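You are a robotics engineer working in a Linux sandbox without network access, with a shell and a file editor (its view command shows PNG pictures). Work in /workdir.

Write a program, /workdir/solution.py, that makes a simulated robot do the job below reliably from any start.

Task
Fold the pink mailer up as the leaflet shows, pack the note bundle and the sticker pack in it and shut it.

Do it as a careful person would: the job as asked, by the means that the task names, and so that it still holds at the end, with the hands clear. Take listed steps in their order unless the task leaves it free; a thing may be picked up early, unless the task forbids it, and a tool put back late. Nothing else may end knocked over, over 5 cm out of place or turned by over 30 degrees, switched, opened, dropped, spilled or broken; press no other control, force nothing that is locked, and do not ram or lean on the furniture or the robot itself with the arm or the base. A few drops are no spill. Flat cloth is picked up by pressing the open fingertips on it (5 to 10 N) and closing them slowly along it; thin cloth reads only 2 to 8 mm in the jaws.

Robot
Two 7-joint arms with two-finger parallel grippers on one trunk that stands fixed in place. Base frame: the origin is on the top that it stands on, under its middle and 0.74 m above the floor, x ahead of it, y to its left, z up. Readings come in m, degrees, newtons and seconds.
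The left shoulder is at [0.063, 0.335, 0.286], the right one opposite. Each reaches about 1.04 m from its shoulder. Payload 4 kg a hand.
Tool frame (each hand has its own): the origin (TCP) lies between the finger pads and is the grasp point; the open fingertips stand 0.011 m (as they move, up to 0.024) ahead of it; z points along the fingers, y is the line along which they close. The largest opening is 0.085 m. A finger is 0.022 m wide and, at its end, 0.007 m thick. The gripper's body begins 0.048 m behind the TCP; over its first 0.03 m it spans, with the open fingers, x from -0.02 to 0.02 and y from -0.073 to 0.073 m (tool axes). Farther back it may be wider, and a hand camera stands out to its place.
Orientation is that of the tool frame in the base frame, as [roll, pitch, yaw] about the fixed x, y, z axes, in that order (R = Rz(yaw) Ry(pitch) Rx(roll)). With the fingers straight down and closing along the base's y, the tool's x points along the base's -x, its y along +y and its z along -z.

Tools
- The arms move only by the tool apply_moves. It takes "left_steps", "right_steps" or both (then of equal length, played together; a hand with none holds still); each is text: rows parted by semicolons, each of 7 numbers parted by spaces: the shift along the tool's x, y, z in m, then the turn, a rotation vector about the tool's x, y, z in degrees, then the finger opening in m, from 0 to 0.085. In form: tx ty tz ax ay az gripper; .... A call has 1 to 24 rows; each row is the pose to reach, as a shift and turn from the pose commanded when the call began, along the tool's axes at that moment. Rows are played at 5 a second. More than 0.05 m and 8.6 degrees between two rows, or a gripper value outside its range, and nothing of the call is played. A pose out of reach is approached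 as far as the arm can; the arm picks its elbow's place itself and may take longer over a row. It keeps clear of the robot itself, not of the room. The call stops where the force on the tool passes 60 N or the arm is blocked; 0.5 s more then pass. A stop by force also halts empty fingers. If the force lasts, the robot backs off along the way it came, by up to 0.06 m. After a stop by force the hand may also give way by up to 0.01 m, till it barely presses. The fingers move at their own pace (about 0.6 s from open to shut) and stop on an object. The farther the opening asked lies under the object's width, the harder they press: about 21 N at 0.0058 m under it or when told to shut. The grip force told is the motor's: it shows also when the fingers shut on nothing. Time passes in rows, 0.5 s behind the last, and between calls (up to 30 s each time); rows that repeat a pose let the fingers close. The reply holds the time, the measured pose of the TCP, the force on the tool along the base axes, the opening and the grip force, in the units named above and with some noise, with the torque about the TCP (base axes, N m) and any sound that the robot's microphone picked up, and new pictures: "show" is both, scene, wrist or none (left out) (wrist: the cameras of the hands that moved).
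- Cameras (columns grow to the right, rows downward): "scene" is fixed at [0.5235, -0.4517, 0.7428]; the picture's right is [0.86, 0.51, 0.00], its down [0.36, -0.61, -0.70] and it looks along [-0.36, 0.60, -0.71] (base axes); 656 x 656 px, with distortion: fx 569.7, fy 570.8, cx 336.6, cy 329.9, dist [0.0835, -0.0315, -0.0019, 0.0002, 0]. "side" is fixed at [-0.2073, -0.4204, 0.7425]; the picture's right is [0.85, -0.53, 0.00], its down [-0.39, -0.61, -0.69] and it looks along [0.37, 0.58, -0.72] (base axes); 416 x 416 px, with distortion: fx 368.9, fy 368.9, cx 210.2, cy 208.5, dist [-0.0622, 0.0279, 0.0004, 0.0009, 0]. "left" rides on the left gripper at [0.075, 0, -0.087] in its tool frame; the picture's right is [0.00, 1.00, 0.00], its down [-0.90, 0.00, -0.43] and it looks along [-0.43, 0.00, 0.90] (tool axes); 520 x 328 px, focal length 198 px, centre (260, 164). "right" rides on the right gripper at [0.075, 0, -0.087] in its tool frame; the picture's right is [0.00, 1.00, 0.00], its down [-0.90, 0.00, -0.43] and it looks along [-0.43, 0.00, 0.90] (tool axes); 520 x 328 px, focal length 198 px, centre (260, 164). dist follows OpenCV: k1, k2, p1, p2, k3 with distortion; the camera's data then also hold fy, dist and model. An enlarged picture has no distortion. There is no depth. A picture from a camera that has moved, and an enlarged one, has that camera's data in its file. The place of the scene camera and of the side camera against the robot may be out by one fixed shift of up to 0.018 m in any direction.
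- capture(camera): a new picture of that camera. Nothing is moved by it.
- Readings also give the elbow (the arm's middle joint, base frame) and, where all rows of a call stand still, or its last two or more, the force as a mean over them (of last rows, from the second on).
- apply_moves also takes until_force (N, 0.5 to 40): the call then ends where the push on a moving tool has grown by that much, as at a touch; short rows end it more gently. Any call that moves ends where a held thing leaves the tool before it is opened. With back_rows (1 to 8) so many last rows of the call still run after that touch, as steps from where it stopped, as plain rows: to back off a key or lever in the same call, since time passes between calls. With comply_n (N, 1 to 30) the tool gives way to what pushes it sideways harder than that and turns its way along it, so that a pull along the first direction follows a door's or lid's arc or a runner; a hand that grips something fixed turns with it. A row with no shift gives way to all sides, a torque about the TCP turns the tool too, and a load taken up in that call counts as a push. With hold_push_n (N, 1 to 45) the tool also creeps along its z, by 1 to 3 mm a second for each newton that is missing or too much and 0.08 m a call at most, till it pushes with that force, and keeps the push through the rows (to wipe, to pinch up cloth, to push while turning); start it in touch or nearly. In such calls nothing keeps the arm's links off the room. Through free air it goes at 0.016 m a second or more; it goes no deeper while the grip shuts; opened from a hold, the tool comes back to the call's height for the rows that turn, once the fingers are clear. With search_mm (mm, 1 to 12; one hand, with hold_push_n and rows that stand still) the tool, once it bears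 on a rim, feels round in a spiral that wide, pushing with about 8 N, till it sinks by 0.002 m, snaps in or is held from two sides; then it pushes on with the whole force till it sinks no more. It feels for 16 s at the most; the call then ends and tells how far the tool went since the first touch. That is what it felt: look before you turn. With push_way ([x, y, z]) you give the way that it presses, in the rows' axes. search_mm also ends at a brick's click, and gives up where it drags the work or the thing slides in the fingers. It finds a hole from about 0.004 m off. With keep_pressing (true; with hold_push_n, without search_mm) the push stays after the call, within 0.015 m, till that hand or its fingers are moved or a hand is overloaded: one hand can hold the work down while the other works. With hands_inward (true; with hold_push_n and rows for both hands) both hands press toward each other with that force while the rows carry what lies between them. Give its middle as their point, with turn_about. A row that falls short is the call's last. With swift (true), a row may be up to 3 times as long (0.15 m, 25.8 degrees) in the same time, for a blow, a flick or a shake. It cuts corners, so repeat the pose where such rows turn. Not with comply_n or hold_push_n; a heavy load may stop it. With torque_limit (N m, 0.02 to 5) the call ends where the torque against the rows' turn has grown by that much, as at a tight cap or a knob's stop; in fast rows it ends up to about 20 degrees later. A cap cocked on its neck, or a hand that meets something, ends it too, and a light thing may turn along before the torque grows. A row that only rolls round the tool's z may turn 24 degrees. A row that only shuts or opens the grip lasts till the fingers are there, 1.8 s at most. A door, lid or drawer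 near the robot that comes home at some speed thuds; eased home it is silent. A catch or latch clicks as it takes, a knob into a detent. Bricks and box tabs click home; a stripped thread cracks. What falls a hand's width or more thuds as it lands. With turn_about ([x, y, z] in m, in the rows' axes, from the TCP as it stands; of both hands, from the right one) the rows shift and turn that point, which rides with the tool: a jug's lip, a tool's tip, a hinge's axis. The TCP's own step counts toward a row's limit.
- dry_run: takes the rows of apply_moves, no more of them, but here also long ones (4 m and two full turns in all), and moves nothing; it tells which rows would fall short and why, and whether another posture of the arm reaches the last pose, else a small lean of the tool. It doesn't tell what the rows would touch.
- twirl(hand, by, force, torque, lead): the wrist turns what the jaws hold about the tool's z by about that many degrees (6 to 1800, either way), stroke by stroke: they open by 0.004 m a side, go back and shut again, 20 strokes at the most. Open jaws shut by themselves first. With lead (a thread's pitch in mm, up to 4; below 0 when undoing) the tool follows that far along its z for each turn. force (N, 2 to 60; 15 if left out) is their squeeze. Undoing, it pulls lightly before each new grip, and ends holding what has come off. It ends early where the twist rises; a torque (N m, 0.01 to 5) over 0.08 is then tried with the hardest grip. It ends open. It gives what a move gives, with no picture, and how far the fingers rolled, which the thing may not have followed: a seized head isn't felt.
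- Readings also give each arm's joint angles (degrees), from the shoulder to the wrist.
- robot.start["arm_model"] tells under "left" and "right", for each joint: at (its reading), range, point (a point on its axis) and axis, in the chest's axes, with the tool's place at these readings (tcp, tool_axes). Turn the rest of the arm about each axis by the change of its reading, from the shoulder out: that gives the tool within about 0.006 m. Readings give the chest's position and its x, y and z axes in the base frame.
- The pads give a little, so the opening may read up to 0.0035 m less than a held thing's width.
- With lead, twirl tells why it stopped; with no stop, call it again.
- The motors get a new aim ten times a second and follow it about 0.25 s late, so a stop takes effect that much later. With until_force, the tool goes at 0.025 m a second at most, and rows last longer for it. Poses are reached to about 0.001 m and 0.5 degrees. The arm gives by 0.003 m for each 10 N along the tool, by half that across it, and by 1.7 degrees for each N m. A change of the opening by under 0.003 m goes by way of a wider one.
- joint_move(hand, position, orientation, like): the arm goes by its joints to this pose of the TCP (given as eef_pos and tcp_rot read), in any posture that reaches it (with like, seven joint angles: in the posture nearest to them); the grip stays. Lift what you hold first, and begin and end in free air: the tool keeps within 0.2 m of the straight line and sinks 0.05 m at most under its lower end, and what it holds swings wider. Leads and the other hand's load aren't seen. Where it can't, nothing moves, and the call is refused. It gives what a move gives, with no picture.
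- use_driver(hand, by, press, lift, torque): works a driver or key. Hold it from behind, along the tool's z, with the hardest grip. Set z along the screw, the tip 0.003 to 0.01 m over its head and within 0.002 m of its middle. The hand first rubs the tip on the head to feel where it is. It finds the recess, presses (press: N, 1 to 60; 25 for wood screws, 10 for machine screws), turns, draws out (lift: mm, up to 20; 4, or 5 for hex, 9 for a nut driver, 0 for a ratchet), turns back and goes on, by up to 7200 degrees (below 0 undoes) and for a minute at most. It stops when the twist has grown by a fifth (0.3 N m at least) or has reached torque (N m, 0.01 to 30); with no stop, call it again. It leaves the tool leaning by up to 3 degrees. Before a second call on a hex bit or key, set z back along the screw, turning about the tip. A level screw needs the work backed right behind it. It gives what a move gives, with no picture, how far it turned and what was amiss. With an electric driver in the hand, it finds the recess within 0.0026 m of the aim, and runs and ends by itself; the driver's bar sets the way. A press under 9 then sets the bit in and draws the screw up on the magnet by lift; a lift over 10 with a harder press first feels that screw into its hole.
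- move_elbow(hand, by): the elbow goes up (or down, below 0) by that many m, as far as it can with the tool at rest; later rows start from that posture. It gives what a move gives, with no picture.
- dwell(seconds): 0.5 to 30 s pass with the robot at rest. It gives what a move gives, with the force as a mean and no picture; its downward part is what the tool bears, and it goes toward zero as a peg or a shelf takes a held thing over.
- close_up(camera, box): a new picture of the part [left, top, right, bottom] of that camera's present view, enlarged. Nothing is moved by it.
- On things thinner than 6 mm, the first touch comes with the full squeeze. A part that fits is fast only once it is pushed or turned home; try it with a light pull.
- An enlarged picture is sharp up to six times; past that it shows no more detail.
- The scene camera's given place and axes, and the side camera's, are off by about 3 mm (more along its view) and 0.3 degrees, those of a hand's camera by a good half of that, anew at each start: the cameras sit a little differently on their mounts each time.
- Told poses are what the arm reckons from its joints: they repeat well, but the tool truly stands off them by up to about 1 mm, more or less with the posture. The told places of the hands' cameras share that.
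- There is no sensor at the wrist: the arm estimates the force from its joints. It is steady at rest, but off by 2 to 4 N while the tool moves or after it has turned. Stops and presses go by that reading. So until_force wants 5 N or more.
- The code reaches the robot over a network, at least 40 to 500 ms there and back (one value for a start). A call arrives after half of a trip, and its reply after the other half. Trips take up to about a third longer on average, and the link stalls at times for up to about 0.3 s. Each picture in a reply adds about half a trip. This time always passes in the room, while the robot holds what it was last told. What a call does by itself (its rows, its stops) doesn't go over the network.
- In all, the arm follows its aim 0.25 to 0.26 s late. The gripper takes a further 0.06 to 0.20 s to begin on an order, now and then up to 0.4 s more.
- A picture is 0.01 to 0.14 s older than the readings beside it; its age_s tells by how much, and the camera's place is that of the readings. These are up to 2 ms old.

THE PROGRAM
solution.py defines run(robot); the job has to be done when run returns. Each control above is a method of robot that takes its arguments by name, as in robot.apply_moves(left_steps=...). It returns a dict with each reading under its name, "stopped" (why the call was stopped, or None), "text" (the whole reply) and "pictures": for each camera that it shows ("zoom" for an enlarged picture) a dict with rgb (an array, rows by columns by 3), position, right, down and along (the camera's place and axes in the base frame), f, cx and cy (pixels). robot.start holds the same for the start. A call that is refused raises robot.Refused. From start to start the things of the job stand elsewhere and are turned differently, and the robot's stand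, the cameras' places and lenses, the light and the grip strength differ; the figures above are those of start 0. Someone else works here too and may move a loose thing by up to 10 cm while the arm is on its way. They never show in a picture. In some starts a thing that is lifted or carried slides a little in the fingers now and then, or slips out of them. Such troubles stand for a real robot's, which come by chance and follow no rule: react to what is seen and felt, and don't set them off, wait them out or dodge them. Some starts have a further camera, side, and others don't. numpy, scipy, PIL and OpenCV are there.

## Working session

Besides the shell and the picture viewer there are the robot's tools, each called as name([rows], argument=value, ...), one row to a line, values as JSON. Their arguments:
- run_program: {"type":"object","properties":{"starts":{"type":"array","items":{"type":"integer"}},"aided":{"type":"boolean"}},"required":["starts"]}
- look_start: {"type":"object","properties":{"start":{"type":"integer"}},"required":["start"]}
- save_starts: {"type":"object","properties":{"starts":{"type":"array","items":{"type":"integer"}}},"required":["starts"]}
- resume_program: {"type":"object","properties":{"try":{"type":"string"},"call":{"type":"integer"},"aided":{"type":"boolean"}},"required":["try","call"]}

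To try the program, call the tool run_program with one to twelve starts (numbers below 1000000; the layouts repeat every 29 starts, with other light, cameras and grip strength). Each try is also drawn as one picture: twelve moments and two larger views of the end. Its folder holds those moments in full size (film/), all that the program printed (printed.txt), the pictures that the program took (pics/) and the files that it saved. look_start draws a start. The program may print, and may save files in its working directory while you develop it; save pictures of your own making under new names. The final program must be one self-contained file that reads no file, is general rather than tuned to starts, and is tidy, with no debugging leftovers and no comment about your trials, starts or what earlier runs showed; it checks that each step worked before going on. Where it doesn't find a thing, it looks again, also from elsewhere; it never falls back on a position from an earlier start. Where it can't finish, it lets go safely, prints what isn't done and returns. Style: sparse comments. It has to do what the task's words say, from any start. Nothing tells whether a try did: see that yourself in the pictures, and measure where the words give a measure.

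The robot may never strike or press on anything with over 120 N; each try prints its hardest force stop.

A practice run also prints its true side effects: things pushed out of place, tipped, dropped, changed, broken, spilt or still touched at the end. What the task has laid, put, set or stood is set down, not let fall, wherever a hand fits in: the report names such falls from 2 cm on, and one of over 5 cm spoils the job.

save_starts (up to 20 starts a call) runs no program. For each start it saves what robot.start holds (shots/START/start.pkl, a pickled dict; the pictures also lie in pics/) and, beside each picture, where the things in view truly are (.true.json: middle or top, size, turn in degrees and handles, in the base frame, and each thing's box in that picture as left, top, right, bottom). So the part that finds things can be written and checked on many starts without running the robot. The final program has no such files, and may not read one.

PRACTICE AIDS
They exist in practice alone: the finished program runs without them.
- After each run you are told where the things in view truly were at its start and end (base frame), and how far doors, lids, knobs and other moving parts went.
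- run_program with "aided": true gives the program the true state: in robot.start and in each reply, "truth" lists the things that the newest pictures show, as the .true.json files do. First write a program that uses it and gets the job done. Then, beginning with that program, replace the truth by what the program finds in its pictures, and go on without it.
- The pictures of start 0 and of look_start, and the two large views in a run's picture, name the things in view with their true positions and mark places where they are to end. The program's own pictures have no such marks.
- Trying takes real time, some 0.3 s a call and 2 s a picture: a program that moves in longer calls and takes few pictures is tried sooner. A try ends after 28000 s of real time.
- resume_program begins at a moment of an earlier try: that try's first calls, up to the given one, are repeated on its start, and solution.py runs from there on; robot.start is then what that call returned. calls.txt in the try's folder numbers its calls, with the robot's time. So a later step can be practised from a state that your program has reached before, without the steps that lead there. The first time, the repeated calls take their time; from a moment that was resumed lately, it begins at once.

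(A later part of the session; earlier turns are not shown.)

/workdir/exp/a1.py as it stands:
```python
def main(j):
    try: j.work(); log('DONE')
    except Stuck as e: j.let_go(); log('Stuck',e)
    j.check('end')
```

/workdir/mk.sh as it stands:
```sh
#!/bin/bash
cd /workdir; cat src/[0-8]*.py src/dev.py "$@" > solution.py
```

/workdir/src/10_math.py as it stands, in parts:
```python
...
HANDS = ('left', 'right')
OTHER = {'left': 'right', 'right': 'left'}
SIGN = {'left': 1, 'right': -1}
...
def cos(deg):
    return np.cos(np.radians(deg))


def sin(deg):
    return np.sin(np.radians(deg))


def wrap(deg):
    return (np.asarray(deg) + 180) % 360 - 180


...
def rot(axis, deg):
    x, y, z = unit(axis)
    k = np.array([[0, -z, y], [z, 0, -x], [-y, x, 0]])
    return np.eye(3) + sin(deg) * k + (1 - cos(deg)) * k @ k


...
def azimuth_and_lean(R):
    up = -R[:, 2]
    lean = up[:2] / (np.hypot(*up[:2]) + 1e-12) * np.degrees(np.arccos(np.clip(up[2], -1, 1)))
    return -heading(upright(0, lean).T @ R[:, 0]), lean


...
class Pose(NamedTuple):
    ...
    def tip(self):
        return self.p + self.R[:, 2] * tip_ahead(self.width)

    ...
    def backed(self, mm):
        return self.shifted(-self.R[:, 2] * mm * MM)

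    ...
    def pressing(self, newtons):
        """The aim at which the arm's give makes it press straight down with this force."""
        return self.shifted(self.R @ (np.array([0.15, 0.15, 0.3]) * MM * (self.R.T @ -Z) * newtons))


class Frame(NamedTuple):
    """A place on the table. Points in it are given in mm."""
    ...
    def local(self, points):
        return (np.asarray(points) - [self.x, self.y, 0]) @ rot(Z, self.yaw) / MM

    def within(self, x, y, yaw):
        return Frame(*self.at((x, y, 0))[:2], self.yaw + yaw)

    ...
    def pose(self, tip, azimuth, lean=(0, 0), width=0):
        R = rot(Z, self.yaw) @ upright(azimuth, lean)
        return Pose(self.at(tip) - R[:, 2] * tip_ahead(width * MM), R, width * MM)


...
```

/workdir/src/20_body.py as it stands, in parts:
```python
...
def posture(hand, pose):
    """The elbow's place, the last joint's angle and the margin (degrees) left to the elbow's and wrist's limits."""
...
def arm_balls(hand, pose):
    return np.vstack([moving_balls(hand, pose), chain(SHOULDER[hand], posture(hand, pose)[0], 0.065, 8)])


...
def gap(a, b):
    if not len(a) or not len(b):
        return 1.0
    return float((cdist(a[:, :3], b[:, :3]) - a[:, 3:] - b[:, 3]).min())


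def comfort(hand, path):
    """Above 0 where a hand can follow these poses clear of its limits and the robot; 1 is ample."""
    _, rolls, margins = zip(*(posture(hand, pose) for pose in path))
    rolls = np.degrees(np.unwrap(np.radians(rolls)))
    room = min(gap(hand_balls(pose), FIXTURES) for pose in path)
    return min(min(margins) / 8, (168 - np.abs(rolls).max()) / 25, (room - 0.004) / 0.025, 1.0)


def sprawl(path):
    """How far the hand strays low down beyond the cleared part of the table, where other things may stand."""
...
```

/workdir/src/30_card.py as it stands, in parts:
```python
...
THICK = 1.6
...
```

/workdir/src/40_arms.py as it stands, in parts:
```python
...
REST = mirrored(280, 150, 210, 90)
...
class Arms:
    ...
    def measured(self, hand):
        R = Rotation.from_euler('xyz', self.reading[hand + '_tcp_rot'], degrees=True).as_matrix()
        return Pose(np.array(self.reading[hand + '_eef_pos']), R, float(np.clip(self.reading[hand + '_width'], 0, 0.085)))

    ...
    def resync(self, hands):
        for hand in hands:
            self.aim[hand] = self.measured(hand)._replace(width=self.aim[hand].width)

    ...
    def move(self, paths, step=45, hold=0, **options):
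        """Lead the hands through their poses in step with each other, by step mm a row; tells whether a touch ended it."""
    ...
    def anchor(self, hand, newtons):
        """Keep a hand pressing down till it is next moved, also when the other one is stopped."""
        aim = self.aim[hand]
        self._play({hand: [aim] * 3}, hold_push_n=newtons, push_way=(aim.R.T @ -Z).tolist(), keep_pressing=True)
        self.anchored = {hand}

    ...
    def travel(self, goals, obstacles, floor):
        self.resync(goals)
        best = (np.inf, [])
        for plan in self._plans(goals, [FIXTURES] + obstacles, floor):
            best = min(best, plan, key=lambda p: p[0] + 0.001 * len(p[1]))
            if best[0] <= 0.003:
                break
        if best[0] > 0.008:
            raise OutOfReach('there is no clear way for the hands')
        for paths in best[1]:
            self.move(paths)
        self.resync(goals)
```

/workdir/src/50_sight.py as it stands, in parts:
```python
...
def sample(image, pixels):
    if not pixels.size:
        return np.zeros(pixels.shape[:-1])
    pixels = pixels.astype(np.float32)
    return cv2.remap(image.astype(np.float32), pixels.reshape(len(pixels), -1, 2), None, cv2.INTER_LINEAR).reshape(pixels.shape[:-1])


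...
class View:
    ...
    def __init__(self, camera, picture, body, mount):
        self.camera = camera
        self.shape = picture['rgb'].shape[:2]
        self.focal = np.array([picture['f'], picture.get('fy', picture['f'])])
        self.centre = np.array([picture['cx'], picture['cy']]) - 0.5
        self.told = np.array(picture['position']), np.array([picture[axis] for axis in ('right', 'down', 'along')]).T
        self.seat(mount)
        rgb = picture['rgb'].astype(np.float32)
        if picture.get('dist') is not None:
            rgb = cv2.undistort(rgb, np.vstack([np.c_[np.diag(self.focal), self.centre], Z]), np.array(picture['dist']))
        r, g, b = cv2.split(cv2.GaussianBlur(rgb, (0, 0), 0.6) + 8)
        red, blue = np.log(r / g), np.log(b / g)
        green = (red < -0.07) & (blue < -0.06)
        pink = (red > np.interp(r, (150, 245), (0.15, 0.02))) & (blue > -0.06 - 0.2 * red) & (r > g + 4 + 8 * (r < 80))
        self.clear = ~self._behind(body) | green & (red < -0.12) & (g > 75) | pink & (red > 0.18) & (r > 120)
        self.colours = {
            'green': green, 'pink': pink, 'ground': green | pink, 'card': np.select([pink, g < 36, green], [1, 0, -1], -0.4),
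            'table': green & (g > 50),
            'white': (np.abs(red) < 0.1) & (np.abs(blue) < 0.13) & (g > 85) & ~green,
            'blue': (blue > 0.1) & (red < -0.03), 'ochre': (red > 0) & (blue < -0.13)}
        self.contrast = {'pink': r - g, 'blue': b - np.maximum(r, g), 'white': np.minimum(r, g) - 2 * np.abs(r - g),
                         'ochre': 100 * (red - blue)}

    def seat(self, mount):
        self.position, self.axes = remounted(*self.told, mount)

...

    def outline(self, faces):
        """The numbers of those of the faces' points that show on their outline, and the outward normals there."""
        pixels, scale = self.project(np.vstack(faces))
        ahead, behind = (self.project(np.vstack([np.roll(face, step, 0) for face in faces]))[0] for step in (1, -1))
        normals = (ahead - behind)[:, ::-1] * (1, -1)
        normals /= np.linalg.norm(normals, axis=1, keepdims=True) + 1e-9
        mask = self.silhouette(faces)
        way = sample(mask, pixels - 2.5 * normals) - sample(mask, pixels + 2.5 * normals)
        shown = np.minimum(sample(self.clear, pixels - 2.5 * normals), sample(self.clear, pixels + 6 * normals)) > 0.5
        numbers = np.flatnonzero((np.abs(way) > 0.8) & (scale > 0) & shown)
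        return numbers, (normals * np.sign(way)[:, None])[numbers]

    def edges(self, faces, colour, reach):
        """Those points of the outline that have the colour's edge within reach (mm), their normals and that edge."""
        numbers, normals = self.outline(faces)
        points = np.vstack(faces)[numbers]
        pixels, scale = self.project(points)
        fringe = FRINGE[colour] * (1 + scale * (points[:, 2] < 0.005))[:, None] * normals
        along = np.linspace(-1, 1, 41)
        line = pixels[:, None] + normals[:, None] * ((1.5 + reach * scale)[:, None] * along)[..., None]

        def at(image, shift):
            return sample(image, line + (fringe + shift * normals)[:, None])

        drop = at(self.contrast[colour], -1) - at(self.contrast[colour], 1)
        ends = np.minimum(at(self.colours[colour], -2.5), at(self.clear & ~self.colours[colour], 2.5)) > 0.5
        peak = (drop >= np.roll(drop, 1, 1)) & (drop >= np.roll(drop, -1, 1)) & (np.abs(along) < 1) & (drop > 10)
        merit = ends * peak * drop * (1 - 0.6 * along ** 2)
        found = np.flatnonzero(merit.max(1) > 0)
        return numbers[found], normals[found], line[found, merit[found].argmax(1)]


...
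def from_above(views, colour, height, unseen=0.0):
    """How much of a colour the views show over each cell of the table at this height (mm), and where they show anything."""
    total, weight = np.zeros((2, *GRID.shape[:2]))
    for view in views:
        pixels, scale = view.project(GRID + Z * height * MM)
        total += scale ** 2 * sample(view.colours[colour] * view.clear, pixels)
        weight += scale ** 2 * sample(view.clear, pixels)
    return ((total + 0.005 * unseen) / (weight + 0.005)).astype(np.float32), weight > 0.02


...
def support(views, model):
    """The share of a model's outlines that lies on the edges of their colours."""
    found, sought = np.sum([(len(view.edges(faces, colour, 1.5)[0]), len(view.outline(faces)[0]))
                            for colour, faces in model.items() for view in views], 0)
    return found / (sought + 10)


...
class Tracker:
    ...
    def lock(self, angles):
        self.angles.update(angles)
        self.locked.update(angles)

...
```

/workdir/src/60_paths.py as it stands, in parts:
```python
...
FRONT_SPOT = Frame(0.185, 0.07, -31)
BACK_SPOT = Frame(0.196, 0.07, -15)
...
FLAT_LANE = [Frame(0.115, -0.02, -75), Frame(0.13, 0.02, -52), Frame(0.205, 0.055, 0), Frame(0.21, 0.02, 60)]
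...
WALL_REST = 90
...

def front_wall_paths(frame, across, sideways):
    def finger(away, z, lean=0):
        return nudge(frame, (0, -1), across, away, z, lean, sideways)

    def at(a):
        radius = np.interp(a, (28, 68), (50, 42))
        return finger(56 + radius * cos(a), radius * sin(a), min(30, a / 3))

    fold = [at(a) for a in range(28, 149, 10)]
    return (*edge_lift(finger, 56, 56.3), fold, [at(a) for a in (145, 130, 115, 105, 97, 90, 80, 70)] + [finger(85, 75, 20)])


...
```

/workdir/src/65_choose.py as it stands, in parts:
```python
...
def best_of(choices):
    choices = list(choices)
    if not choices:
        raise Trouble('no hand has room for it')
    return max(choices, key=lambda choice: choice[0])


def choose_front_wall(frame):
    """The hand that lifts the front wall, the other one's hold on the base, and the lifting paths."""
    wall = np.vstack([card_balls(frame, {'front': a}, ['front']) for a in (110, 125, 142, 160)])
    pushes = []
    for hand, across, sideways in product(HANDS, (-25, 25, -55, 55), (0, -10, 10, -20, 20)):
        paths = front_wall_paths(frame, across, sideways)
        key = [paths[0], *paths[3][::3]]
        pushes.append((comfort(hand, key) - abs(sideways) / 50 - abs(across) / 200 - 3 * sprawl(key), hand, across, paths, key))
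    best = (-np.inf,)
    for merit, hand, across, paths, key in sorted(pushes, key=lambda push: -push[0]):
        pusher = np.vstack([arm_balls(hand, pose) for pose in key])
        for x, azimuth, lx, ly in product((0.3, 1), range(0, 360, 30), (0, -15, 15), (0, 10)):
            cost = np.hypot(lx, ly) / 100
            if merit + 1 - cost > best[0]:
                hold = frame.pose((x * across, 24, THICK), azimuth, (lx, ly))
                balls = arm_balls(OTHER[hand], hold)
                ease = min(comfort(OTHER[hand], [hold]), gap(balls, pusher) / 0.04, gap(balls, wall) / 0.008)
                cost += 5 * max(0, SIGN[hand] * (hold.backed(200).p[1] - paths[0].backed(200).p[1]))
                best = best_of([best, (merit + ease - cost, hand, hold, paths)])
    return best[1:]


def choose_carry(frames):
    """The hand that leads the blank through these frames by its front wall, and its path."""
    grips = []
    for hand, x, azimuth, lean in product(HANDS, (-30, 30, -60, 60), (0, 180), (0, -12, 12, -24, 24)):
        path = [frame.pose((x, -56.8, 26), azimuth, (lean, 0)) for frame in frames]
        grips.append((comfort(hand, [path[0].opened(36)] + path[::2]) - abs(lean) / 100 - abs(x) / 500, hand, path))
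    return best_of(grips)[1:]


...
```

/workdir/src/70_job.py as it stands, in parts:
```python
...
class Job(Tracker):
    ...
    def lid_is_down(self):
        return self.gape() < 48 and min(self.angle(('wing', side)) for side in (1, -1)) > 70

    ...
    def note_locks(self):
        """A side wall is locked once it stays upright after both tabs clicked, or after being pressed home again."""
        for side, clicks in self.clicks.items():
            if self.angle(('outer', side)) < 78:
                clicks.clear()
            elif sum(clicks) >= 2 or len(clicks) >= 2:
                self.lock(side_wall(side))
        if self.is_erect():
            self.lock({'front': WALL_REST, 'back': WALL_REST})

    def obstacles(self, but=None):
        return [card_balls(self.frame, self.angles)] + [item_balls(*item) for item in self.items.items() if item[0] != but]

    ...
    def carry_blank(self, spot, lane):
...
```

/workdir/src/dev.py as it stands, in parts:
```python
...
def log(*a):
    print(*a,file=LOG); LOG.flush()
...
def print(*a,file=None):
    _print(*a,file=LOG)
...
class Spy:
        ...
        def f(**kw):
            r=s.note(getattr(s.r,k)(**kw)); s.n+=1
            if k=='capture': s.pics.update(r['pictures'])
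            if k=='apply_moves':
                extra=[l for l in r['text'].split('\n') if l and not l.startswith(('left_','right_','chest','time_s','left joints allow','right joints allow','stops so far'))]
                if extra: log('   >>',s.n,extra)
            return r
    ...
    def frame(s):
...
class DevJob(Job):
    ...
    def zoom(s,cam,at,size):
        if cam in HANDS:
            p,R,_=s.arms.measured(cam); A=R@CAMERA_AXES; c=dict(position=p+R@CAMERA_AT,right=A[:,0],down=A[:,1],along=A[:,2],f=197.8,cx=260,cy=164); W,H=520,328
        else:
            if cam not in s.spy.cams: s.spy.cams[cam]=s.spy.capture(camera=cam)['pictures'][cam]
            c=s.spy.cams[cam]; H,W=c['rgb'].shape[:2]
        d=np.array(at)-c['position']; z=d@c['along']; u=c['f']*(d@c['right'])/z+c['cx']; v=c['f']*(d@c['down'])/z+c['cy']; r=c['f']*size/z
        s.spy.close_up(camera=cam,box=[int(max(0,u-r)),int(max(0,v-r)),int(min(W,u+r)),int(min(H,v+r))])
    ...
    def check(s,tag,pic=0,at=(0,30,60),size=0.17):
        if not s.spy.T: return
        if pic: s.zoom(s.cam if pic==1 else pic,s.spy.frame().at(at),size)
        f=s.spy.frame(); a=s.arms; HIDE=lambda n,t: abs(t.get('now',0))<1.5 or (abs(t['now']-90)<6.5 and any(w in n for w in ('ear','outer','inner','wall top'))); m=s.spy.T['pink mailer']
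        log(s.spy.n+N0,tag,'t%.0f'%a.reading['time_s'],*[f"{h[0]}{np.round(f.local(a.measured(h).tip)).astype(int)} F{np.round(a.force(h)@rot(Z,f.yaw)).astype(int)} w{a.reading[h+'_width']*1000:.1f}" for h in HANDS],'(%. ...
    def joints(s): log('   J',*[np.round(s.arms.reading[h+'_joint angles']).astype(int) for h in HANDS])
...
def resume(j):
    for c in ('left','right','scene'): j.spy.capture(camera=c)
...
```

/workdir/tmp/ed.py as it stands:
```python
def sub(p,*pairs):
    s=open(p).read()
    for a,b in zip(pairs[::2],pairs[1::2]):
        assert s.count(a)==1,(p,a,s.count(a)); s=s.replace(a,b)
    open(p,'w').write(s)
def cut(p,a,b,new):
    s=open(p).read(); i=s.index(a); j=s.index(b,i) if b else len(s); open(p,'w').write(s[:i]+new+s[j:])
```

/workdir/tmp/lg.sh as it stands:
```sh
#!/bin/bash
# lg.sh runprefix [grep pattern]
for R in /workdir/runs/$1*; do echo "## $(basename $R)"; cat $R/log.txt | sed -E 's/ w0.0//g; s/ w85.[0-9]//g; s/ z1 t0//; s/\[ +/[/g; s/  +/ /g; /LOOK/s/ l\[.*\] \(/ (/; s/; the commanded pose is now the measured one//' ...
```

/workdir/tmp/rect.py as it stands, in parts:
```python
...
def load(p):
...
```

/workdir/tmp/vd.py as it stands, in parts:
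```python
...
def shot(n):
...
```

View /workdir/tmp/m.png

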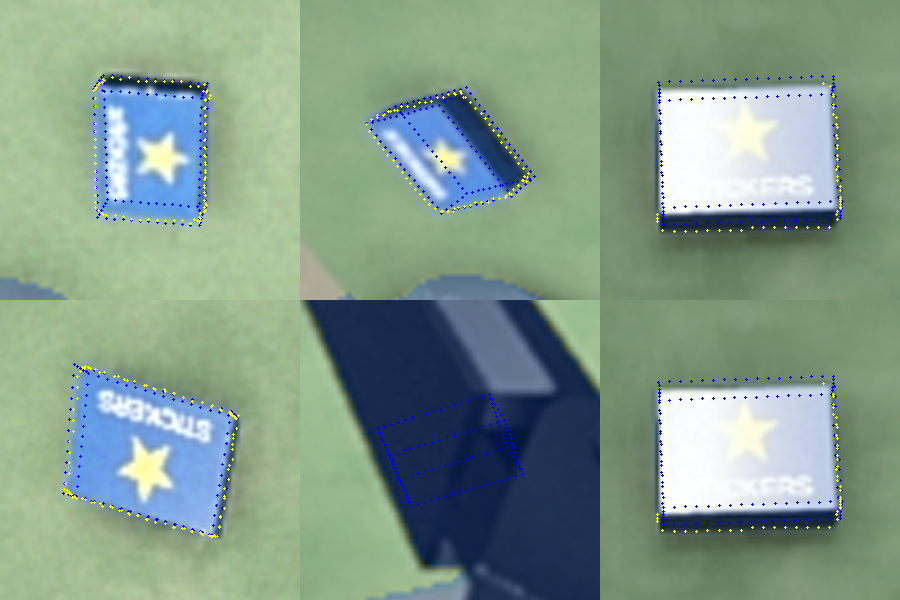

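```bash
cd /workdir/tmp && cat > e.py <<'EOF'
from ed import *
sub('/workdir/src/50_sight.py','''    def seat(self, mount):''','''    def shows(self, colour):
        """Where this colour would be seen; the sticker pack's film may glare."""
        return self.clear & ~self.glare if colour == 'blue' else self.clear

    def seat(self, mount):''',
'''        self.contrast = {''','''        self.glare = (np.minimum(r, b) > 185) & (blue > -0.03) & (red < 0.03)
        self.contrast = {''',
'''        total += scale ** 2 * sample(view.colours[colour] * view.clear, pixels)
        weight += scale ** 2 * sample(view.clear, pixels)''','''        total += scale ** 2 * sample(view.colours[colour] * view.shows(colour), pixels)
        weight += scale ** 2 * sample(view.shows(colour), pixels)''',
'def outline(self, faces):','def outline(self, faces, colour):','np.minimum(sample(self.clear, pixels - 2.5','np.minimum(sample(self.shows(colour), pixels - 2.5',
'self.outline(faces)','self.outline(faces, colour)','view.outline(faces)','view.outline(faces, colour)')
EOF
python3 e.py;  python3 v10.py 1 062_start75 061_start67 | sed 's/np.float[36][24]//g'; cd ..; cat exp/l1.py; cat > exp/j1.py <<'EOF'
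N0=48
def main(j):
    j.joints(); r=j.arms.reading
    for h in HANDS: log(h,r[h+'_elbow'],posture(h,j.arms.measured(h)),j.arms.measured(h).p,azimuth_and_lean(j.arms.measured(h).R))
EOF
./mk.sh exp/j1.py; python3 -c "
import pickle;s=pickle.load(open('shots/0/start.pkl','rb'))['arm_model']
for h in s: print(h,[j['range'] for j in s[h]['joints']] if 'joints' in s[h] else s[h])"
```

```text
10
((1.05), '06167i20', 's', '0.83 0.55', [3, 3, -4])
((1.13), '06275S', 'n', '0.84 0.73', [1, 1, 0])
((1.15), '06167S', 's', '0.80 0.88', [0, -1, 1])
((1.2), '06275S', 's', '0.89 0.78', [-1, 0, -1])
((1.23), '06167S', 'n', '0.90 0.82', [-1, 2, 0])
((1.32), '06167c9', 's', '0.99 0.83', [0, 0, -1])
((1.34), '06167i196', 'n', '1.03 0.77', [0, 1, 0])
big [((1.05), '06167i20', 's', '0.83 0.55', [3, 3, -4])]
((0.61), '06167i211', 's', '0.61 0.00', [0.23, -0.03, 235.0])
((0.62), '06167c9', 's', '0.62 0.00', [0.16, 0.37, 205.0])
((0.65), '06167S', 's', '0.53 0.32', [0.07, -0.5, 89.41])
((0.69), '06167c185', 'n', '0.62 0.18', [-0.11, -0.47, 247.59])
((0.81), '06167c200', 's', '0.64 0.44', [0.06, -0.44, 92.96])
N0=140; FINE=1
def main(j):
    resume(j); arms=j.arms; f=Frame(0.2245,0.0015,90.2); side=1; hand='left'
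    f=Frame(0.2232,0.0014,90.1); TAB(j,1,'start')
    arms.move({hand:astride(f,side,86.8,14,7)},step=8,hold=3); TAB(j,1,'poised')
    for z in (-2,-4,-6,-8,-10):
        arms.move({hand:astride(f,side,86.8,z,7)},step=4,hold=1); TAB(j,1,z)
        if arms.clicks>=2: break
left {'at': [28.99, 21.56, 66.15, 99.82, -20.61, 72.19, -137.87], 'range': [[-175.0, 175.0], [-126.0, 126.0], [-175.0, 175.0], [2.0, 145.0], [-175.0, 175.0], [-117.0, 117.0], [-175.0, 175.0]], 'point': [[0.06, 0.33, -0.1283], [0.0626, 0.3347, 0.0], [0.1333, 0.3028, 0.1957], [0.2045, 0.2604, 0.3892], [0.3551, 0.3888, 0.3235], [0.43, 0.4564, 0.2912], [0.4301, 0.4564, 0.1237]], 'axis': [[0.0, 0.0, -1.0], [0.4847, 0.8747, 0.0], [0.3215, -0.1781, 0.93], [-0.5481, 0.7659, 0.3361], [0.706, 0.6391, -0.3051], [-0.6709, 0.7416, 0.001], [0.0, 0.0013, -1.0]], 'slides': [False, False, False, False, False, False, False], 'tcp': [0.4301, 0.4566, -0.0183], 'tool_axes': [[-1.0, -0.0001, 0.0], [-0.0001, 1.0, 0.0013], [0.0, 0.0013, -1.0]]}
right {'at': [51.66, 29.07, -0.16, 78.85, 0.01, 72.04, 128.13], 'range': [[-175.0, 175.0], [-126.0, 126.0], [-175.0, 175.0], [2.0, 145.0], [-175.0, 175.0], [-117.0, 117.0], [-175.0, 175.0]], 'point': [[0.06, -0.33, -0.1283], [0.0642, -0.3333, 0.0], [0.1326, -0.2571, 0.1839], [0.191, -0.173, 0.3678], [0.3086, -0.0131, 0.3037], [0.3707, 0.0662, 0.2711], [0.3705, 0.0665, 0.1036]], 'axis': [[0.0, 0.0, 1.0], [-0.7844, 0.6203, 0.0], [-0.3014, -0.3811, -0.874], [-0.7859, 0.6184, 0.0014], [-0.5881, -0.748, 0.3076], [-0.7859, 0.6184, 0.0012], [0.0005, -0.0013, 1.0]], 'slides': [False, False, False, False, False, False, False], 'tcp': [0.3704, 0.0667, -0.0384], 'tool_axes': [[-1.0, 0.0011, 0.0006], [0.0011, 1.0, 0.0013], [-0.0005, 0.0013, -1.0]]}
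```

resume_program(try="062_start78", call=48)

```text
start 78: the program ran to its end; ended at 107 s after 0 calls; force stops 0; side effects: none; picture: runs/063_start78/film.png
truly, at the start (base frame, m): pink mailer middle [0.236, 0.04, 0.001], turned 100.0 degrees; note bundle middle [0.156, -0.256, 0.009], turned -118.0 degrees; pink mailer inside top [0.232, 0.039, 0.002], turned 100.0 degrees; sticker pack middle [0.234, 0.376, 0.009], turned 87.0 degrees; pink mailer left front ear middle [0.336, -0.052, 0.001], turned to -0.0 degrees (shut 90.0, open 0.0); pink mailer front wall middle [0.319, 0.055, 0.001], turned to 0.0 degrees (shut 90.0, open 0.0); pink mailer left outer wall middle [0.256, -0.073, 0.001], turned to -0.0 degrees (shut 90.0, open 0.0); pink mailer left wall top middle [0.261, -0.103, 0.001], turned to 0.0 degrees (shut 90.0, open 0.0); pink mailer left inner wall middle [0.267, -0.133, 0.001], turned to 0.0 degrees (shut 90.0, open 0.0); pink mailer right front ear middle [0.299, 0.161, 0.001], turned to -0.0 degrees (shut 90.0, open 0.0); pink mailer left back ear middle [0.173, -0.081, 0.001], turned to 0.0 degrees (shut 90.0, open 0.0); pink mailer right outer wall middle [0.216, 0.153, 0.001], turned to -0.0 degrees (shut 90.0, open 0.0); pink mailer back wall middle [0.153, 0.025, 0.001], turned to -0.0 degrees (shut 90.0, open 0.0); pink mailer right wall top middle [0.21, 0.183, 0.001], turned to 0.0 degrees (shut 90.0, open 0.0); pink mailer right inner wall middle [0.205, 0.213, 0.001], turned to 0.0 degrees (shut 90.0, open 0.0); pink mailer right back ear middle [0.135, 0.132, 0.001], turned to 0.0 degrees (shut 90.0, open 0.0)
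truly, at the end (base frame, m): pink mailer middle [0.236, 0.041, 0.001], turned 100.0 degrees; note bundle middle [0.156, -0.256, 0.009], turned -118.0 degrees; pink mailer inside top [0.232, 0.04, 0.002], turned 100.0 degrees; sticker pack middle [0.21, 0.421, 0.009], turned 84.0 degrees; pink mailer front wall middle [0.292, 0.051, 0.029], turned to 88.3 degrees (shut 90.0, open 0.0); pink mailer right front ear middle [0.277, 0.158, 0.028], turned to -11.2 degrees (shut 90.0, open 0.0); pink mailer right outer wall middle [0.216, 0.154, 0.001], turned to 0.0 degrees (shut 90.0, open 0.0); pink mailer left front ear middle [0.315, -0.054, 0.028], turned to -11.2 degrees (shut 90.0, open 0.0); pink mailer right wall top middle [0.21, 0.184, 0.001], turned to -0.0 degrees (shut 90.0, open 0.0); pink mailer back wall middle [0.152, 0.026, 0.001], turned to 0.0 degrees (shut 90.0, open 0.0); pink mailer left outer wall middle [0.256, -0.072, 0.001], turned to 0.0 degrees (shut 90.0, open 0.0); pink mailer right inner wall middle [0.205, 0.214, 0.001], turned to -0.0 degrees (shut 90.0, open 0.0); pink mailer right back ear middle [0.135, 0.133, 0.001], turned to 0.0 degrees (shut 90.0, open 0.0); pink mailer left wall top middle [0.261, -0.102, 0.001], turned to -0.0 degrees (shut 90.0, open 0.0); pink mailer left back ear middle [0.173, -0.08, 0.001], turned to 0.0 degrees (shut 90.0, open 0.0); pink mailer left inner wall middle [0.266, -0.132, 0.001], turned to -0.0 degrees (shut 90.0, open 0.0)
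truly, parts that move: pink mailer left front ear turns from 90 (shut) to 0 (open) degrees: -0 at the start, -25.2 to -0 on the way, -11.2 at the end; pink mailer front wall turns from 90 (shut) to 0 (open) degrees: 0 at the start, 0 to 148 on the way, 88.3 at the end; pink mailer left outer wall turns from 90 (shut) to 0 (open) degrees: -0 at the start, -0 to -0 on the way, 0 at the end; pink mailer left wall top turns from 90 (shut) to 0 (open) degrees: 0 at the start, 0 to 0 on the way, -0 at the end; pink mailer left inner wall turns from 90 (shut) to 0 (open) degrees: 0 at the start, 0 to 0 on the way, -0 at the end; pink mailer right front ear turns from 90 (shut) to 0 (open) degrees: -0 at the start, -25.2 to -0 on the way, -11.2 at the end; pink mailer left back ear turns from 90 (shut) to 0 (open) degrees: 0 at the start, 0 to 0 on the way, 0 at the end; pink mailer right outer wall turns from 90 (shut) to 0 (open) degrees: -0 at the start, -0 to -0 on the way, 0 at the end
```

```bash
cd /workdir && cat runs/063*/log.txt
```

```text
   J [175 -63  91 126  68  73 -38] [ 40  -3  38 120   2  62 -64]
left [0.4309, 0.3481, 0.4849] (array([0.1765, 0.2023, 0.6693]), 32.43625883566702, np.float64(19.583970766292776)) [0.286  0.0808 0.0918] (-79.79999999999998, array([0.1968, 0.0354]))
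right [0.052, -0.3451, 0.706] (array([ 0.0521, -0.3303,  0.7064]), -61.872280677548524, np.float64(25.150312835736514)) [ 0.3302 -0.3201  0.2505] (-60.0000872665069, array([-0.0366, -0.1366]))
```

```bash
cd /workdir/tmp && cat > e.py <<'EOF'
from ed import *
sub('/workdir/src/40_arms.py','''            self.move(paths)
        self.resync(goals)
''','''            self.move(paths)
        self.resync(goals)
        for hand in goals:
            self._unwind(hand)

    def _unwind(self, hand):
        """With the upper arm upright, the first and third joints drift against each other; turn them back."""
        first, second, third, *rest = self.reading[hand + '_joint angles']
        if abs(third) > 50 and self.aim[hand].tip[2] > 0.19:
            with suppress(self.robot.Refused):
                self.reading = self.robot.joint_move(
                    hand=hand, position=self.reading[hand + '_eef_pos'], orientation=self.reading[hand + '_tcp_rot'],
                    like=[float(wrap(first - third)), second * cos(third), 0, *rest])
            self.resync([hand])
''')
EOF
python3 e.py; cd ..; cat > exp/j1.py <<'EOF'
N0=48
def main(j):
    j.joints(); resume(j); a=j.arms; u=a._unwind; a._unwind=lambda h:0
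    j.travel(REST,0.08); j.joints(); log(a.reading['time_s']); u('left'); u('right'); j.joints(); log(a.reading['time_s'],a.reading['text'][-200:])
    j.carry_blank(BACK_SPOT,FLAT_LANE); j.joints()
EOF
./mk.sh exp/j1.py
```

```text
(no output)
```

resume_program(try="062_start78", call=48, aided=true)

```text
start 78: the program ran to its end; ended at 137 s after 13 calls; force stops 0; side effects: none; picture: runs/064_start78/film.png
truly, at the start (base frame, m): pink mailer middle [0.236, 0.04, 0.001], turned 100.0 degrees; note bundle middle [0.156, -0.256, 0.009], turned -118.0 degrees; pink mailer inside top [0.232, 0.039, 0.002], turned 100.0 degrees; sticker pack middle [0.234, 0.376, 0.009], turned 87.0 degrees; pink mailer left front ear middle [0.336, -0.052, 0.001], turned to -0.0 degrees (shut 90.0, open 0.0); pink mailer front wall middle [0.319, 0.055, 0.001], turned to 0.0 degrees (shut 90.0, open 0.0); pink mailer left outer wall middle [0.256, -0.073, 0.001], turned to -0.0 degrees (shut 90.0, open 0.0); pink mailer left wall top middle [0.261, -0.103, 0.001], turned to 0.0 degrees (shut 90.0, open 0.0); pink mailer left inner wall middle [0.267, -0.133, 0.001], turned to 0.0 degrees (shut 90.0, open 0.0); pink mailer right front ear middle [0.299, 0.161, 0.001], turned to -0.0 degrees (shut 90.0, open 0.0); pink mailer left back ear middle [0.173, -0.081, 0.001], turned to 0.0 degrees (shut 90.0, open 0.0); pink mailer right outer wall middle [0.216, 0.153, 0.001], turned to -0.0 degrees (shut 90.0, open 0.0); pink mailer back wall middle [0.153, 0.025, 0.001], turned to -0.0 degrees (shut 90.0, open 0.0); pink mailer right wall top middle [0.21, 0.183, 0.001], turned to 0.0 degrees (shut 90.0, open 0.0); pink mailer right inner wall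 middle [0.205, 0.213, 0.001], turned to 0.0 degrees (shut 90.0, open 0.0); pink mailer right back ear middle [0.135, 0.132, 0.001], turned to 0.0 degrees (shut 90.0, open 0.0)
truly, at the end (base frame, m): pink mailer middle [0.197, 0.069, 0.001], turned -15.0 degrees; note bundle middle [0.156, -0.256, 0.009], turned -118.0 degrees; pink mailer inside top [0.198, 0.072, 0.002], turned -15.0 degrees; sticker pack middle [0.21, 0.421, 0.009], turned 84.0 degrees; pink mailer front wall middle [0.182, 0.014, 0.029], turned to 88.4 degrees (shut 90.0, open 0.0); pink mailer right front ear middle [0.285, -0.018, 0.028], turned to -11.2 degrees (shut 90.0, open 0.0); pink mailer right outer wall middle [0.307, 0.04, 0.001], turned to 0.1 degrees (shut 90.0, open 0.0); pink mailer left front ear middle [0.077, 0.036, 0.028], turned to -11.2 degrees (shut 90.0, open 0.0); pink mailer right wall top middle [0.337, 0.032, 0.001], turned to -0.0 degrees (shut 90.0, open 0.0); pink mailer back wall middle [0.218, 0.15, 0.001], turned to -0.0 degrees (shut 90.0, open 0.0); pink mailer left outer wall middle [0.086, 0.097, 0.001], turned to 0.2 degrees (shut 90.0, open 0.0); pink mailer right inner wall middle [0.367, 0.025, 0.001], turned to -0.0 degrees (shut 90.0, open 0.0); pink mailer right back ear middle [0.322, 0.122, 0.001], turned to 0.1 degrees (shut 90.0, open 0.0); pink mailer left wall top middle [0.056, 0.105, 0.001], turned to 0.0 degrees (shut 90.0, open 0.0); pink mailer left back ear middle [0.113, 0.176, 0.001], turned to 0.2 degrees (shut 90.0, open 0.0); pink mailer left inner wall middle [0.027, 0.113, 0.001], turned to 0.0 degrees (shut 90.0, open 0.0)
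truly, parts that move: pink mailer left front ear turns from 90 (shut) to 0 (open) degrees: -0 at the start, -11.2 to -0 on the way, -11.2 at the end; pink mailer front wall turns from 90 (shut) to 0 (open) degrees: 0 at the start, 0 to 90.2 on the way, 88.4 at the end; pink mailer left outer wall turns from 90 (shut) to 0 (open) degrees: -0 at the start, -0 to 0.2 on the way, 0.2 at the end; pink mailer left wall top turns from 90 (shut) to 0 (open) degrees: 0 at the start, 0 to 0 on the way, 0 at the end; pink mailer left inner wall turns from 90 (shut) to 0 (open) degrees: 0 at the start, 0 to 0 on the way, 0 at the end; pink mailer right front ear turns from 90 (shut) to 0 (open) degrees: -0 at the start, -11.2 to -0 on the way, -11.2 at the end; pink mailer left back ear turns from 90 (shut) to 0 (open) degrees: 0 at the start, 0 to 0.2 on the way, 0.2 at the end; pink mailer right outer wall turns from 90 (shut) to 0 (open) degrees: -0 at the start, -0 to 0.1 on the way, 0.1 at the end
```

```bash
cd /workdir && cut -c1-200 runs/064*/log.txt; cat > exp/j1.py <<'EOF'
N0=54
def main(j):
    j.joints(); resume(j); a=j.arms; f=j.frame.within(-0.8,-0.3,-0.1)
    hand, hold, (ready, lift, under, fold, leave) = choose_front_wall(f); log(azimuth_and_lean(rot(Z,-f.yaw)@hold.R),azimuth_and_lean(rot(Z,-f.yaw)@a.measured('right').R),azimuth_and_lean(rot(Z,-f.yaw)@ready.R))
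    a.aim['right']=hold.pressing(30); a.anchor('right',36); j.check('anch')
    for p in lift[:2]+lift[4:]:
        a.move({hand:p},step=5); j.check('l')
    j.zoom('side',f.at((55,-40,80)),0.2)
EOF
./mk.sh exp/j1.py
```

```text
   J [175 -63  91 126  68  73 -38] [ 40  -3  38 120   2  62 -64]
   J [ 141  -12   94  123   14   57 -145] [  56    3   18  121   -1   56 -127]
113.4
   J [  44    3    5  121    0   56 -129] [  56    3   18  121   -1   56 -127]
119.0 ght_joint angles: [56.2, 3.0, 18.2, 121.1, -1.3, 56.2, -126.9]
right_elbow: [0.0781, -0.313, 0.7059]
chest position: [0.0, -0.0, 0.2859]
chest axes: [[1.0, 0.0, 0.0], [0.0, 1.0, 0.0], [0.0, 0.0, 1.0]]
54 SEE (236 41 100) [ 1.   1.8 -0.2] 0.77 n[0 0 0] s[0 0 0]
58 grip t129 l[ 30 -56  26] F[1 0 4] w2.0 r[-371  -27  240] F[2 0 1] w85.0 (237 41 100.2 z1 t0) front=90 fe-=-11 fe+=-11
59 carried t134 l[ 29 -56  26] F[ 2  0 -4] w2.0 r[ 226 -343  240] F[-1  2  1] w85.0 (196 69 -14.6 z1 t0) front=90 fe-=-11 fe+=-11
   J [ 25  40 -59 119  48  48  82] [ 36  -3  34 120   2  62 -64]
```

resume_program(try="062_start74", call=54, aided=true)

```text
start 74: the program ran to its end; ended at 130 s after 14 calls; force stops 0; side effects: wj mailer is still touched; wj mailer front is still touched; picture: runs/065_start74/film.png
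truly, at the start (base frame, m): pink mailer middle [0.128, -0.114, 0.001], turned -101.0 degrees; note bundle middle [0.21, 0.207, 0.009], turned 96.0 degrees; pink mailer inside top [0.132, -0.115, 0.002], turned -101.0 degrees; sticker pack middle [0.234, -0.424, 0.009], turned -81.0 degrees; leaflet middle [0.504, -0.172, 0.133], turned -92.0 degrees; pink mailer left lid wing middle [0.314, -0.051, 0.001], turned to 0.0 degrees (shut 90.0, open 0.0); pink mailer left back ear middle [0.23, -0.025, 0.001], turned to 0.0 degrees (shut 90.0, open 0.0); pink mailer tuck flap middle [0.371, -0.163, 0.001], turned to -0.0 degrees (shut 90.0, open 0.0); pink mailer lid middle [0.293, -0.147, 0.001], turned to -0.0 degrees (shut 90.0, open 0.0); pink mailer back wall middle [0.211, -0.131, 0.001], turned to -0.0 degrees (shut 90.0, open 0.0); pink mailer left wall top middle [0.157, 0.028, 0.001], turned to 0.0 degrees (shut 90.0, open 0.0); pink mailer left inner wall middle [0.162, 0.058, 0.001], turned to 0.0 degrees (shut 90.0, open 0.0); pink mailer left outer wall middle [0.15, -0.002, 0.001], turned to -0.0 degrees (shut 90.0, open 0.0); pink mailer right lid wing middle [0.275, -0.244, 0.001], turned to 0.0 degrees (shut 90.0, open 0.0); pink mailer right back ear middle [0.188, -0.236, 0.001], turned to 0.0 degrees (shut 90.0, open 0.0); pink mailer left front ear middle [0.068, 0.008, 0.001], turned to -0.0 degrees (shut 90.0, open 0.0)
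truly, at the end (base frame, m): pink mailer middle [0.186, 0.071, 0.001], turned -31.0 degrees; note bundle middle [0.318, 0.402, 0.009], turned 120.0 degrees; pink mailer inside top [0.188, 0.075, 0.002], turned -31.0 degrees; sticker pack middle [0.234, -0.424, 0.009], turned -81.0 degrees; pink mailer right outer wall middle [0.285, 0.013, 0.001], turned to 0.1 degrees (shut 90.0, open 0.0); pink mailer front wall middle [0.148, 0.006, 0.021], turned to 44.8 degrees (shut 90.0, open 0.0); pink mailer right back ear middle [0.322, 0.088, 0.001], turned to 0.1 degrees (shut 90.0, open 0.0); pink mailer right front ear middle [0.241, -0.048, 0.02], turned to 0.0 degrees (shut 90.0, open 0.0); pink mailer back wall middle [0.229, 0.144, 0.001], turned to 0.0 degrees (shut 90.0, open 0.0); pink mailer right wall top middle [0.312, -0.003, 0.001], turned to 0.0 degrees (shut 90.0, open 0.0); pink mailer right inner wall middle [0.338, -0.018, 0.001], turned to -0.0 degrees (shut 90.0, open 0.0); pink mailer right lid wing middle [0.358, 0.167, 0.001], turned to 0.0 degrees (shut 90.0, open 0.0); pink mailer lid middle [0.272, 0.216, 0.001], turned to -0.0 degrees (shut 90.0, open 0.0); pink mailer left front ear middle [0.055, 0.062, 0.02], turned to 0.0 degrees (shut 90.0, open 0.0); pink mailer left outer wall middle [0.088, 0.129, 0.001], turned to 0.2 degrees (shut 90.0, open 0.0); pink mailer left back ear middle [0.135, 0.198, 0.001], turned to 0.0 degrees (shut 90.0, open 0.0)
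truly, parts that move: pink mailer left lid wing turns from 90 (shut) to 0 (open) degrees: 0 at the start, 0 to 0.1 on the way, 0.1 at the end; pink mailer left back ear turns from 90 (shut) to 0 (open) degrees: 0 at the start, 0 to 0.1 on the way, 0 at the end; pink mailer tuck flap turns from 90 (shut) to 0 (open) degrees: -0 at the start, -0 to -0 on the way, 0 at the end; pink mailer lid turns from 90 (shut) to 0 (open) degrees: -0 at the start, -0 to -0 on the way, -0 at the end; pink mailer back wall turns from 90 (shut) to 0 (open) degrees: -0 at the start, -0 to -0 on the way, 0 at the end; pink mailer left wall top turns from 90 (shut) to 0 (open) degrees: 0 at the start, 0 to 0 on the way, 0 at the end; pink mailer left inner wall turns from 90 (shut) to 0 (open) degrees: 0 at the start, 0 to 0 on the way, 0 at the end; pink mailer left outer wall turns from 90 (shut) to 0 (open) degrees: -0 at the start, -0 to 0.2 on the way, 0.2 at the end
```

```bash
cd /workdir && W=200 tmp/lg.sh 065 | sed 's/np.float64//g'; ls runs/065*/pics | tail -3
```

```text
## 065_start74
 J [70 37 -16 120 46 25 -3] [34 46 -29 108 11 31 25]
(119.99999999999999, array([15., 0.])) (120.20435876398413, array([15.0998, 0.1515])) (-90.0, array([-10., 0.]))
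58 anch t119 l[55 -131 13] F[1 1 1] r[53 24 2] F[2 -10 38] (185 69 -30.7) 
59 l t121 l[53 -128 0] F[1 0 1] r[53 24 2] F[2 -10 38] (185 69 -30.7) 
60 l t122 l[53 -124 1] F[-2 -9 0] r[54 24 2] F[2 -8 38] (186 71 -30.8) 
61 l t123 l[53 -123 6] F[-1 -7 -2] r[54 24 2] F[2 -8 37] (186 71 -30.7) front=5
62 l t124 l[53 -123 10] F[0 -7 -1] r[54 24 2] F[2 -8 37] (186 71 -30.7) front=10
63 l t126 l[53 -121 18] F[0 -7 -1] r[54 24 2] F[2 -8 37] (186 71 -30.7) front=18
64 l t127 l[53 -117 26] F[-2 -6 1] r[54 24 2] F[2 -8 37] (186 71 -30.7) front=27
65 l t128 l[53 -113 34] F[-2 -7 2] r[54 24 2] F[2 -7 37] (186 71 -30.6) front=36
66 l t129 l[53 -107 40] F[-3 -9 5] r[54 24 2] F[2 -7 37] (186 71 -30.6) front=45
084_side.png
085_zoom.json
085_zoom.png
```

```bash
cd /workdir && python3 -c "
import cv2,glob,numpy as np
a=cv2.imread(glob.glob('runs/065*/pics/085_zoom.png')[0]); fs=sorted(glob.glob('runs/065*/film/*')); print(fs[-3:]); b=cv2.imread(fs[-1]); c=cv2.imread(fs[-2])
R=lambda i:cv2.resize(i,(int(i.shape[1]*520/i.shape[0]),520))
cv2.imwrite('tmp/m.png',np.hstack([R(a),R(b),R(c)]))"; sed -n '52,58p' runs/062_start74/calls.txt;  W=200 tmp/lg.sh 062_start69 | sed -n '/raise the front/,/bring the back/p'
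```

```text
['runs/065_start74/film/09_112s.png', 'runs/065_start74/film/10_117s.png', 'runs/065_start74/film/11_130s.png']
52 113.3 s capture
53 113.8 s capture
54 115.9 s apply_moves
55 117.4 s apply_moves
56 119.6 s apply_moves
57 122.2 s apply_moves
58 124.7 s apply_moves
== raise the front wall t79
49 SEE (183 70 -31) [1. 0.9 0. ] 0.90 
53 pinned t95 l[56 -129 14] F[-1 1 0] r[55 24 2] F[-2 -6 20] (183 70 -31.1) 
55 lift t101 l[55 -108 41] F[-5 -10 6] r[55 24 2] F[-3 -7 34] (185 73 -31.2) front=45
58 over t120 l[56 -32 19] F[0 -2 6] r[55 24 2] F[-2 -6 34] (185 73 -31.1) front=145 fe-=-14 fe+=-14
64 SEE (184 72 -31) [0.8 0.5 0. ] 0.96 
== bring the back wall within reach t138
```

View /workdir/tmp/m.png

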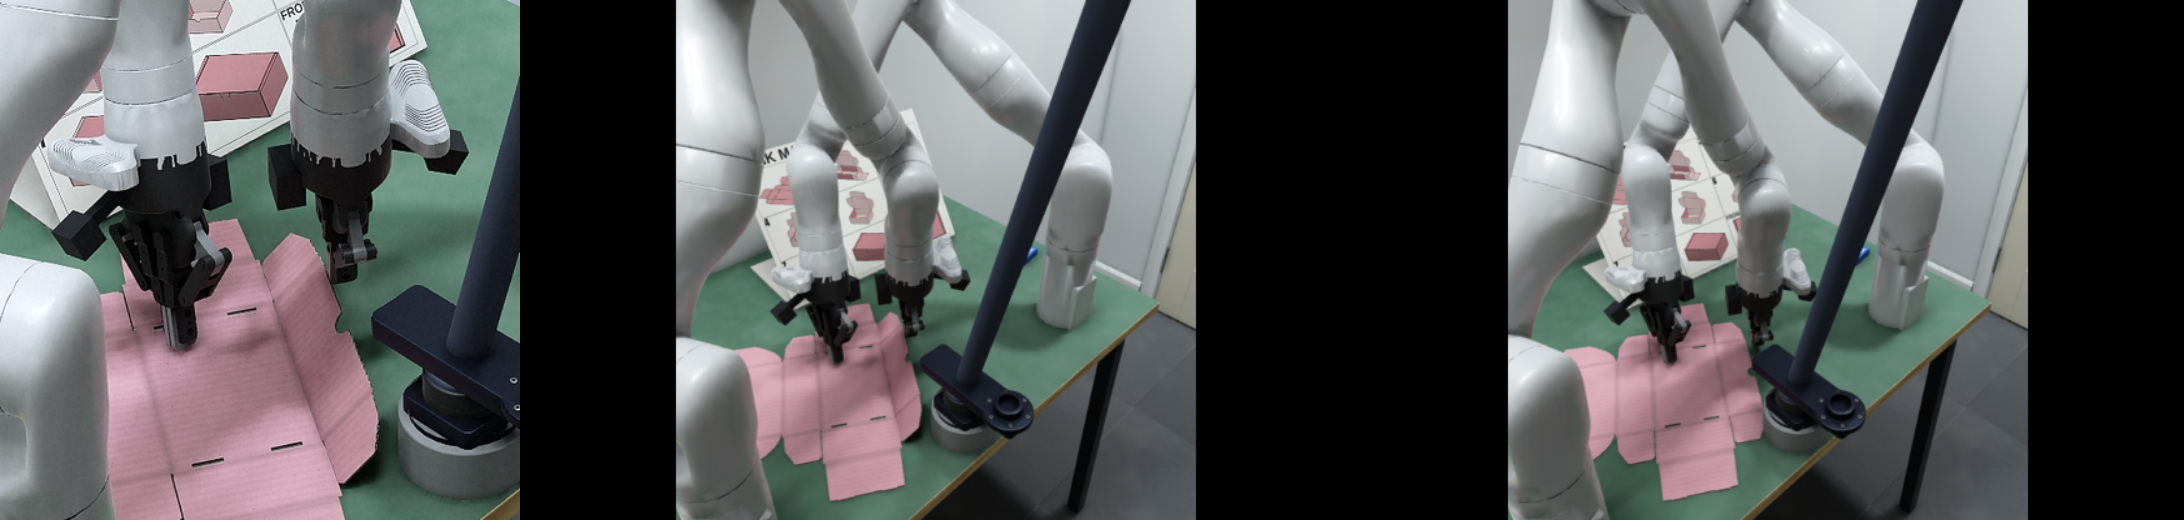

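```bash
cd /workdir/tmp && cat > e.py <<'EOF'
from ed import *
sub('/workdir/src/60_paths.py','def front_wall_paths(frame, across, sideways):','def front_wall_paths(frame, across, sideways, outward):','min(30, a / 3))','outward * min(1, a / 90))')
cut('/workdir/src/65_choose.py','    pushes = []\n','def choose_carry','''    pushes = []
    for hand, across, sideways, outward in product(HANDS, (-25, 25, -55, 55), (0, -10, 10, -20, 20), (30, 15, 0)):
        paths = front_wall_paths(frame, across, sideways, outward)
        key = [paths[0], *paths[3][::3]]
        cost = abs(sideways) / 50 + abs(across) / 200 - outward / 200 + 3 * sprawl(key)
        pushes.append((comfort(hand, key) - cost, hand, across, paths, key))
    best = (-np.inf,)
    for merit, hand, across, paths, key in sorted(pushes, key=lambda push: -push[0]):
        pusher = np.vstack([arm_balls(hand, pose) for pose in key])
        for x, azimuth, lx, ly in product((0.3, 1), range(0, 360, 30), (0, -15, 15), (0, 10, 20, 30)):
            lean = np.hypot(lx, ly)
            if merit + 1 - lean / 100 > best[0]:
                hold = frame.pose((x * across, 24, THICK + 6 * sin(lean)), azimuth, (lx, ly))
                balls = arm_balls(OTHER[hand], hold)
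                ease = min(comfort(OTHER[hand], [hold]), gap(balls, pusher) / 0.04, gap(balls, wall) / 0.008)
                crossing = max(0, SIGN[hand] * (hold.backed(200).p[1] - key[-1].backed(200).p[1]))
                best = best_of([best, (merit + ease - lean / 100 - 5 * crossing, hand, hold, paths)])
    return best[1:]


''')
EOF
python3 e.py; grep -n -A3 'def choose_carry' ../src/65_choose.py | head -5; cat > t1.py <<'EOF'
exec(open('/workdir/tmp/vd.py').read())
def show(f):
    t0=time.time(); hand,hold,paths=choose_front_wall(f); t0=time.time()-t0
    hb=arm_balls(OTHER[hand],hold); g=[]; fa=1
    for p in paths[3][::3]:
        pb=arm_balls(hand,p); D=cdist(hb[:,:3],pb[:,:3])-hb[:,3:]-pb[:,3]; g.append((round(D.min()*1e3),*map(int,np.unravel_index(D.argmin(),D.shape)))); fa=min(fa,D[24:].min(),D[:,24:].min())
    L=lambda p:azimuth_and_lean(rot(Z,-f.yaw)@p.R)[1].round().astype(int)
    print('%.0f'%f.yaw,hand[0],'x%.0f'%f.local(paths[0].tip)[0],L(paths[3][-1]),L(hold),min(g)[0],'fa%.0f'%(fa*1e3),'%.2f %.2f'%(comfort(hand,paths[3]),comfort(OTHER[hand],[hold])),'%.0fs'%t0)
for n in range(29):
    f=Frame(*shot(n)['tframe'])
    if f.yaw>-40: print(n,end=' '); show(f)
show(FRONT_SPOT); show(FRONT_SPOT.within(3,-3,1)); show(BACK_SPOT)
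EOF
python3 t1.py | sed -E 's/\[ +/[/g; s/  +/ /g' | paste - -
```

```text
33:def choose_carry(frames):
34-    """The hand that leads the blank through these frames by its front wall, and its path."""
35-    grips = []
36-    for hand, x, azimuth, lean in product(HANDS, (-30, 30, -60, 60), (0, 180), (0, -12, 12, -24, 24)):
0 115 l x25 [-10 -30] [0 20] 42 fa120 1.00 1.00 2s	1 107 l x-55 [0 -30] [15 10] 40 fa116 1.00 1.00 2s
2 71 r x55 [0 -30] [-15 10] 40 fa119 1.00 1.00 2s	4 117 l x25 [0 -30] [15 10] 40 fa95 1.00 1.00 1s
5 119 l x-25 [0 -30] [15 10] 28 fa104 1.00 0.73 3s	6 69 r x-25 [0 -30] [-15 10] 40 fa99 1.00 1.00 1s
7 108 l x-25 [0 -30] [15 20] 42 fa73 1.00 1.00 1s	9 51 l x25 [0 -30] [-15 10] 39 fa44 1.00 1.00 5s
10 84 r x-25 [0 -30] [0 20] 44 fa150 1.00 1.00 1s	12 66 r x25 [0 -30] [-15 10] 30 fa119 1.00 0.92 3s
14 91 l x25 [0 -30] [0 10] 37 fa102 1.00 0.94 1s	15 69 r x25 [0 -30] [-15 10] 40 fa123 1.00 0.96 1s
17 61 r x55 [0 -30] [-15 10] 33 fa79 1.00 0.88 4s	18 67 r x-25 [0 -30] [-15 10] 40 fa128 1.00 1.00 1s
19 63 r x-25 [0 -30] [-15 10] 40 fa134 1.00 1.00 1s	20 100 l x25 [0 -30] [0 10] 37 fa120 1.00 1.00 1s
21 117 l x25 [-10 -30] [0 20] 43 fa129 1.00 1.00 2s	22 104 r x-25 [-10 -30] [0 10] 40 fa98 1.00 1.00 2s
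23 70 r x-25 [0 -30] [-15 10] 40 fa123 1.00 0.96 1s	24 87 r x-55 [0 -30] [0 10] 44 fa110 1.00 0.96 2s
25 96 r x-25 [0 -30] [0 10] 32 fa73 1.00 0.79 2s	26 120 l x-25 [-10 -30] [0 20] 42 fa119 1.00 1.00 2s
27 59 r x55 [0 -30] [-15 10] 40 fa140 1.00 0.85 4s	28 84 r x25 [0 -30] [0 20] 42 fa153 1.00 0.98 1s
-31 r x55 [20 0] [15 30] 31 fa118 1.00 1.00 4s	-30 r x55 [-20 -15] [15 20] 40 fa171 0.63 1.00 4s
-15 r x25 [20 -15] [15 30] 43 fa178 1.00 1.00 4s	
```

```bash
cd /workdir/tmp && cat > e.py <<'EOF'
from ed import *
sub('/workdir/src/70_job.py',"for side in (1, -1)) > 70","for side in (1, -1)) > 55",
''''back': WALL_REST})
''',''''back': WALL_REST})
        if self.lid_is_down():
            self.lock({('wing', side): 88 for side in (1, -1)})
''')
EOF
python3 e.py; cd ..; ./mk.sh exp/a1.py
```

```text
(no output)
```

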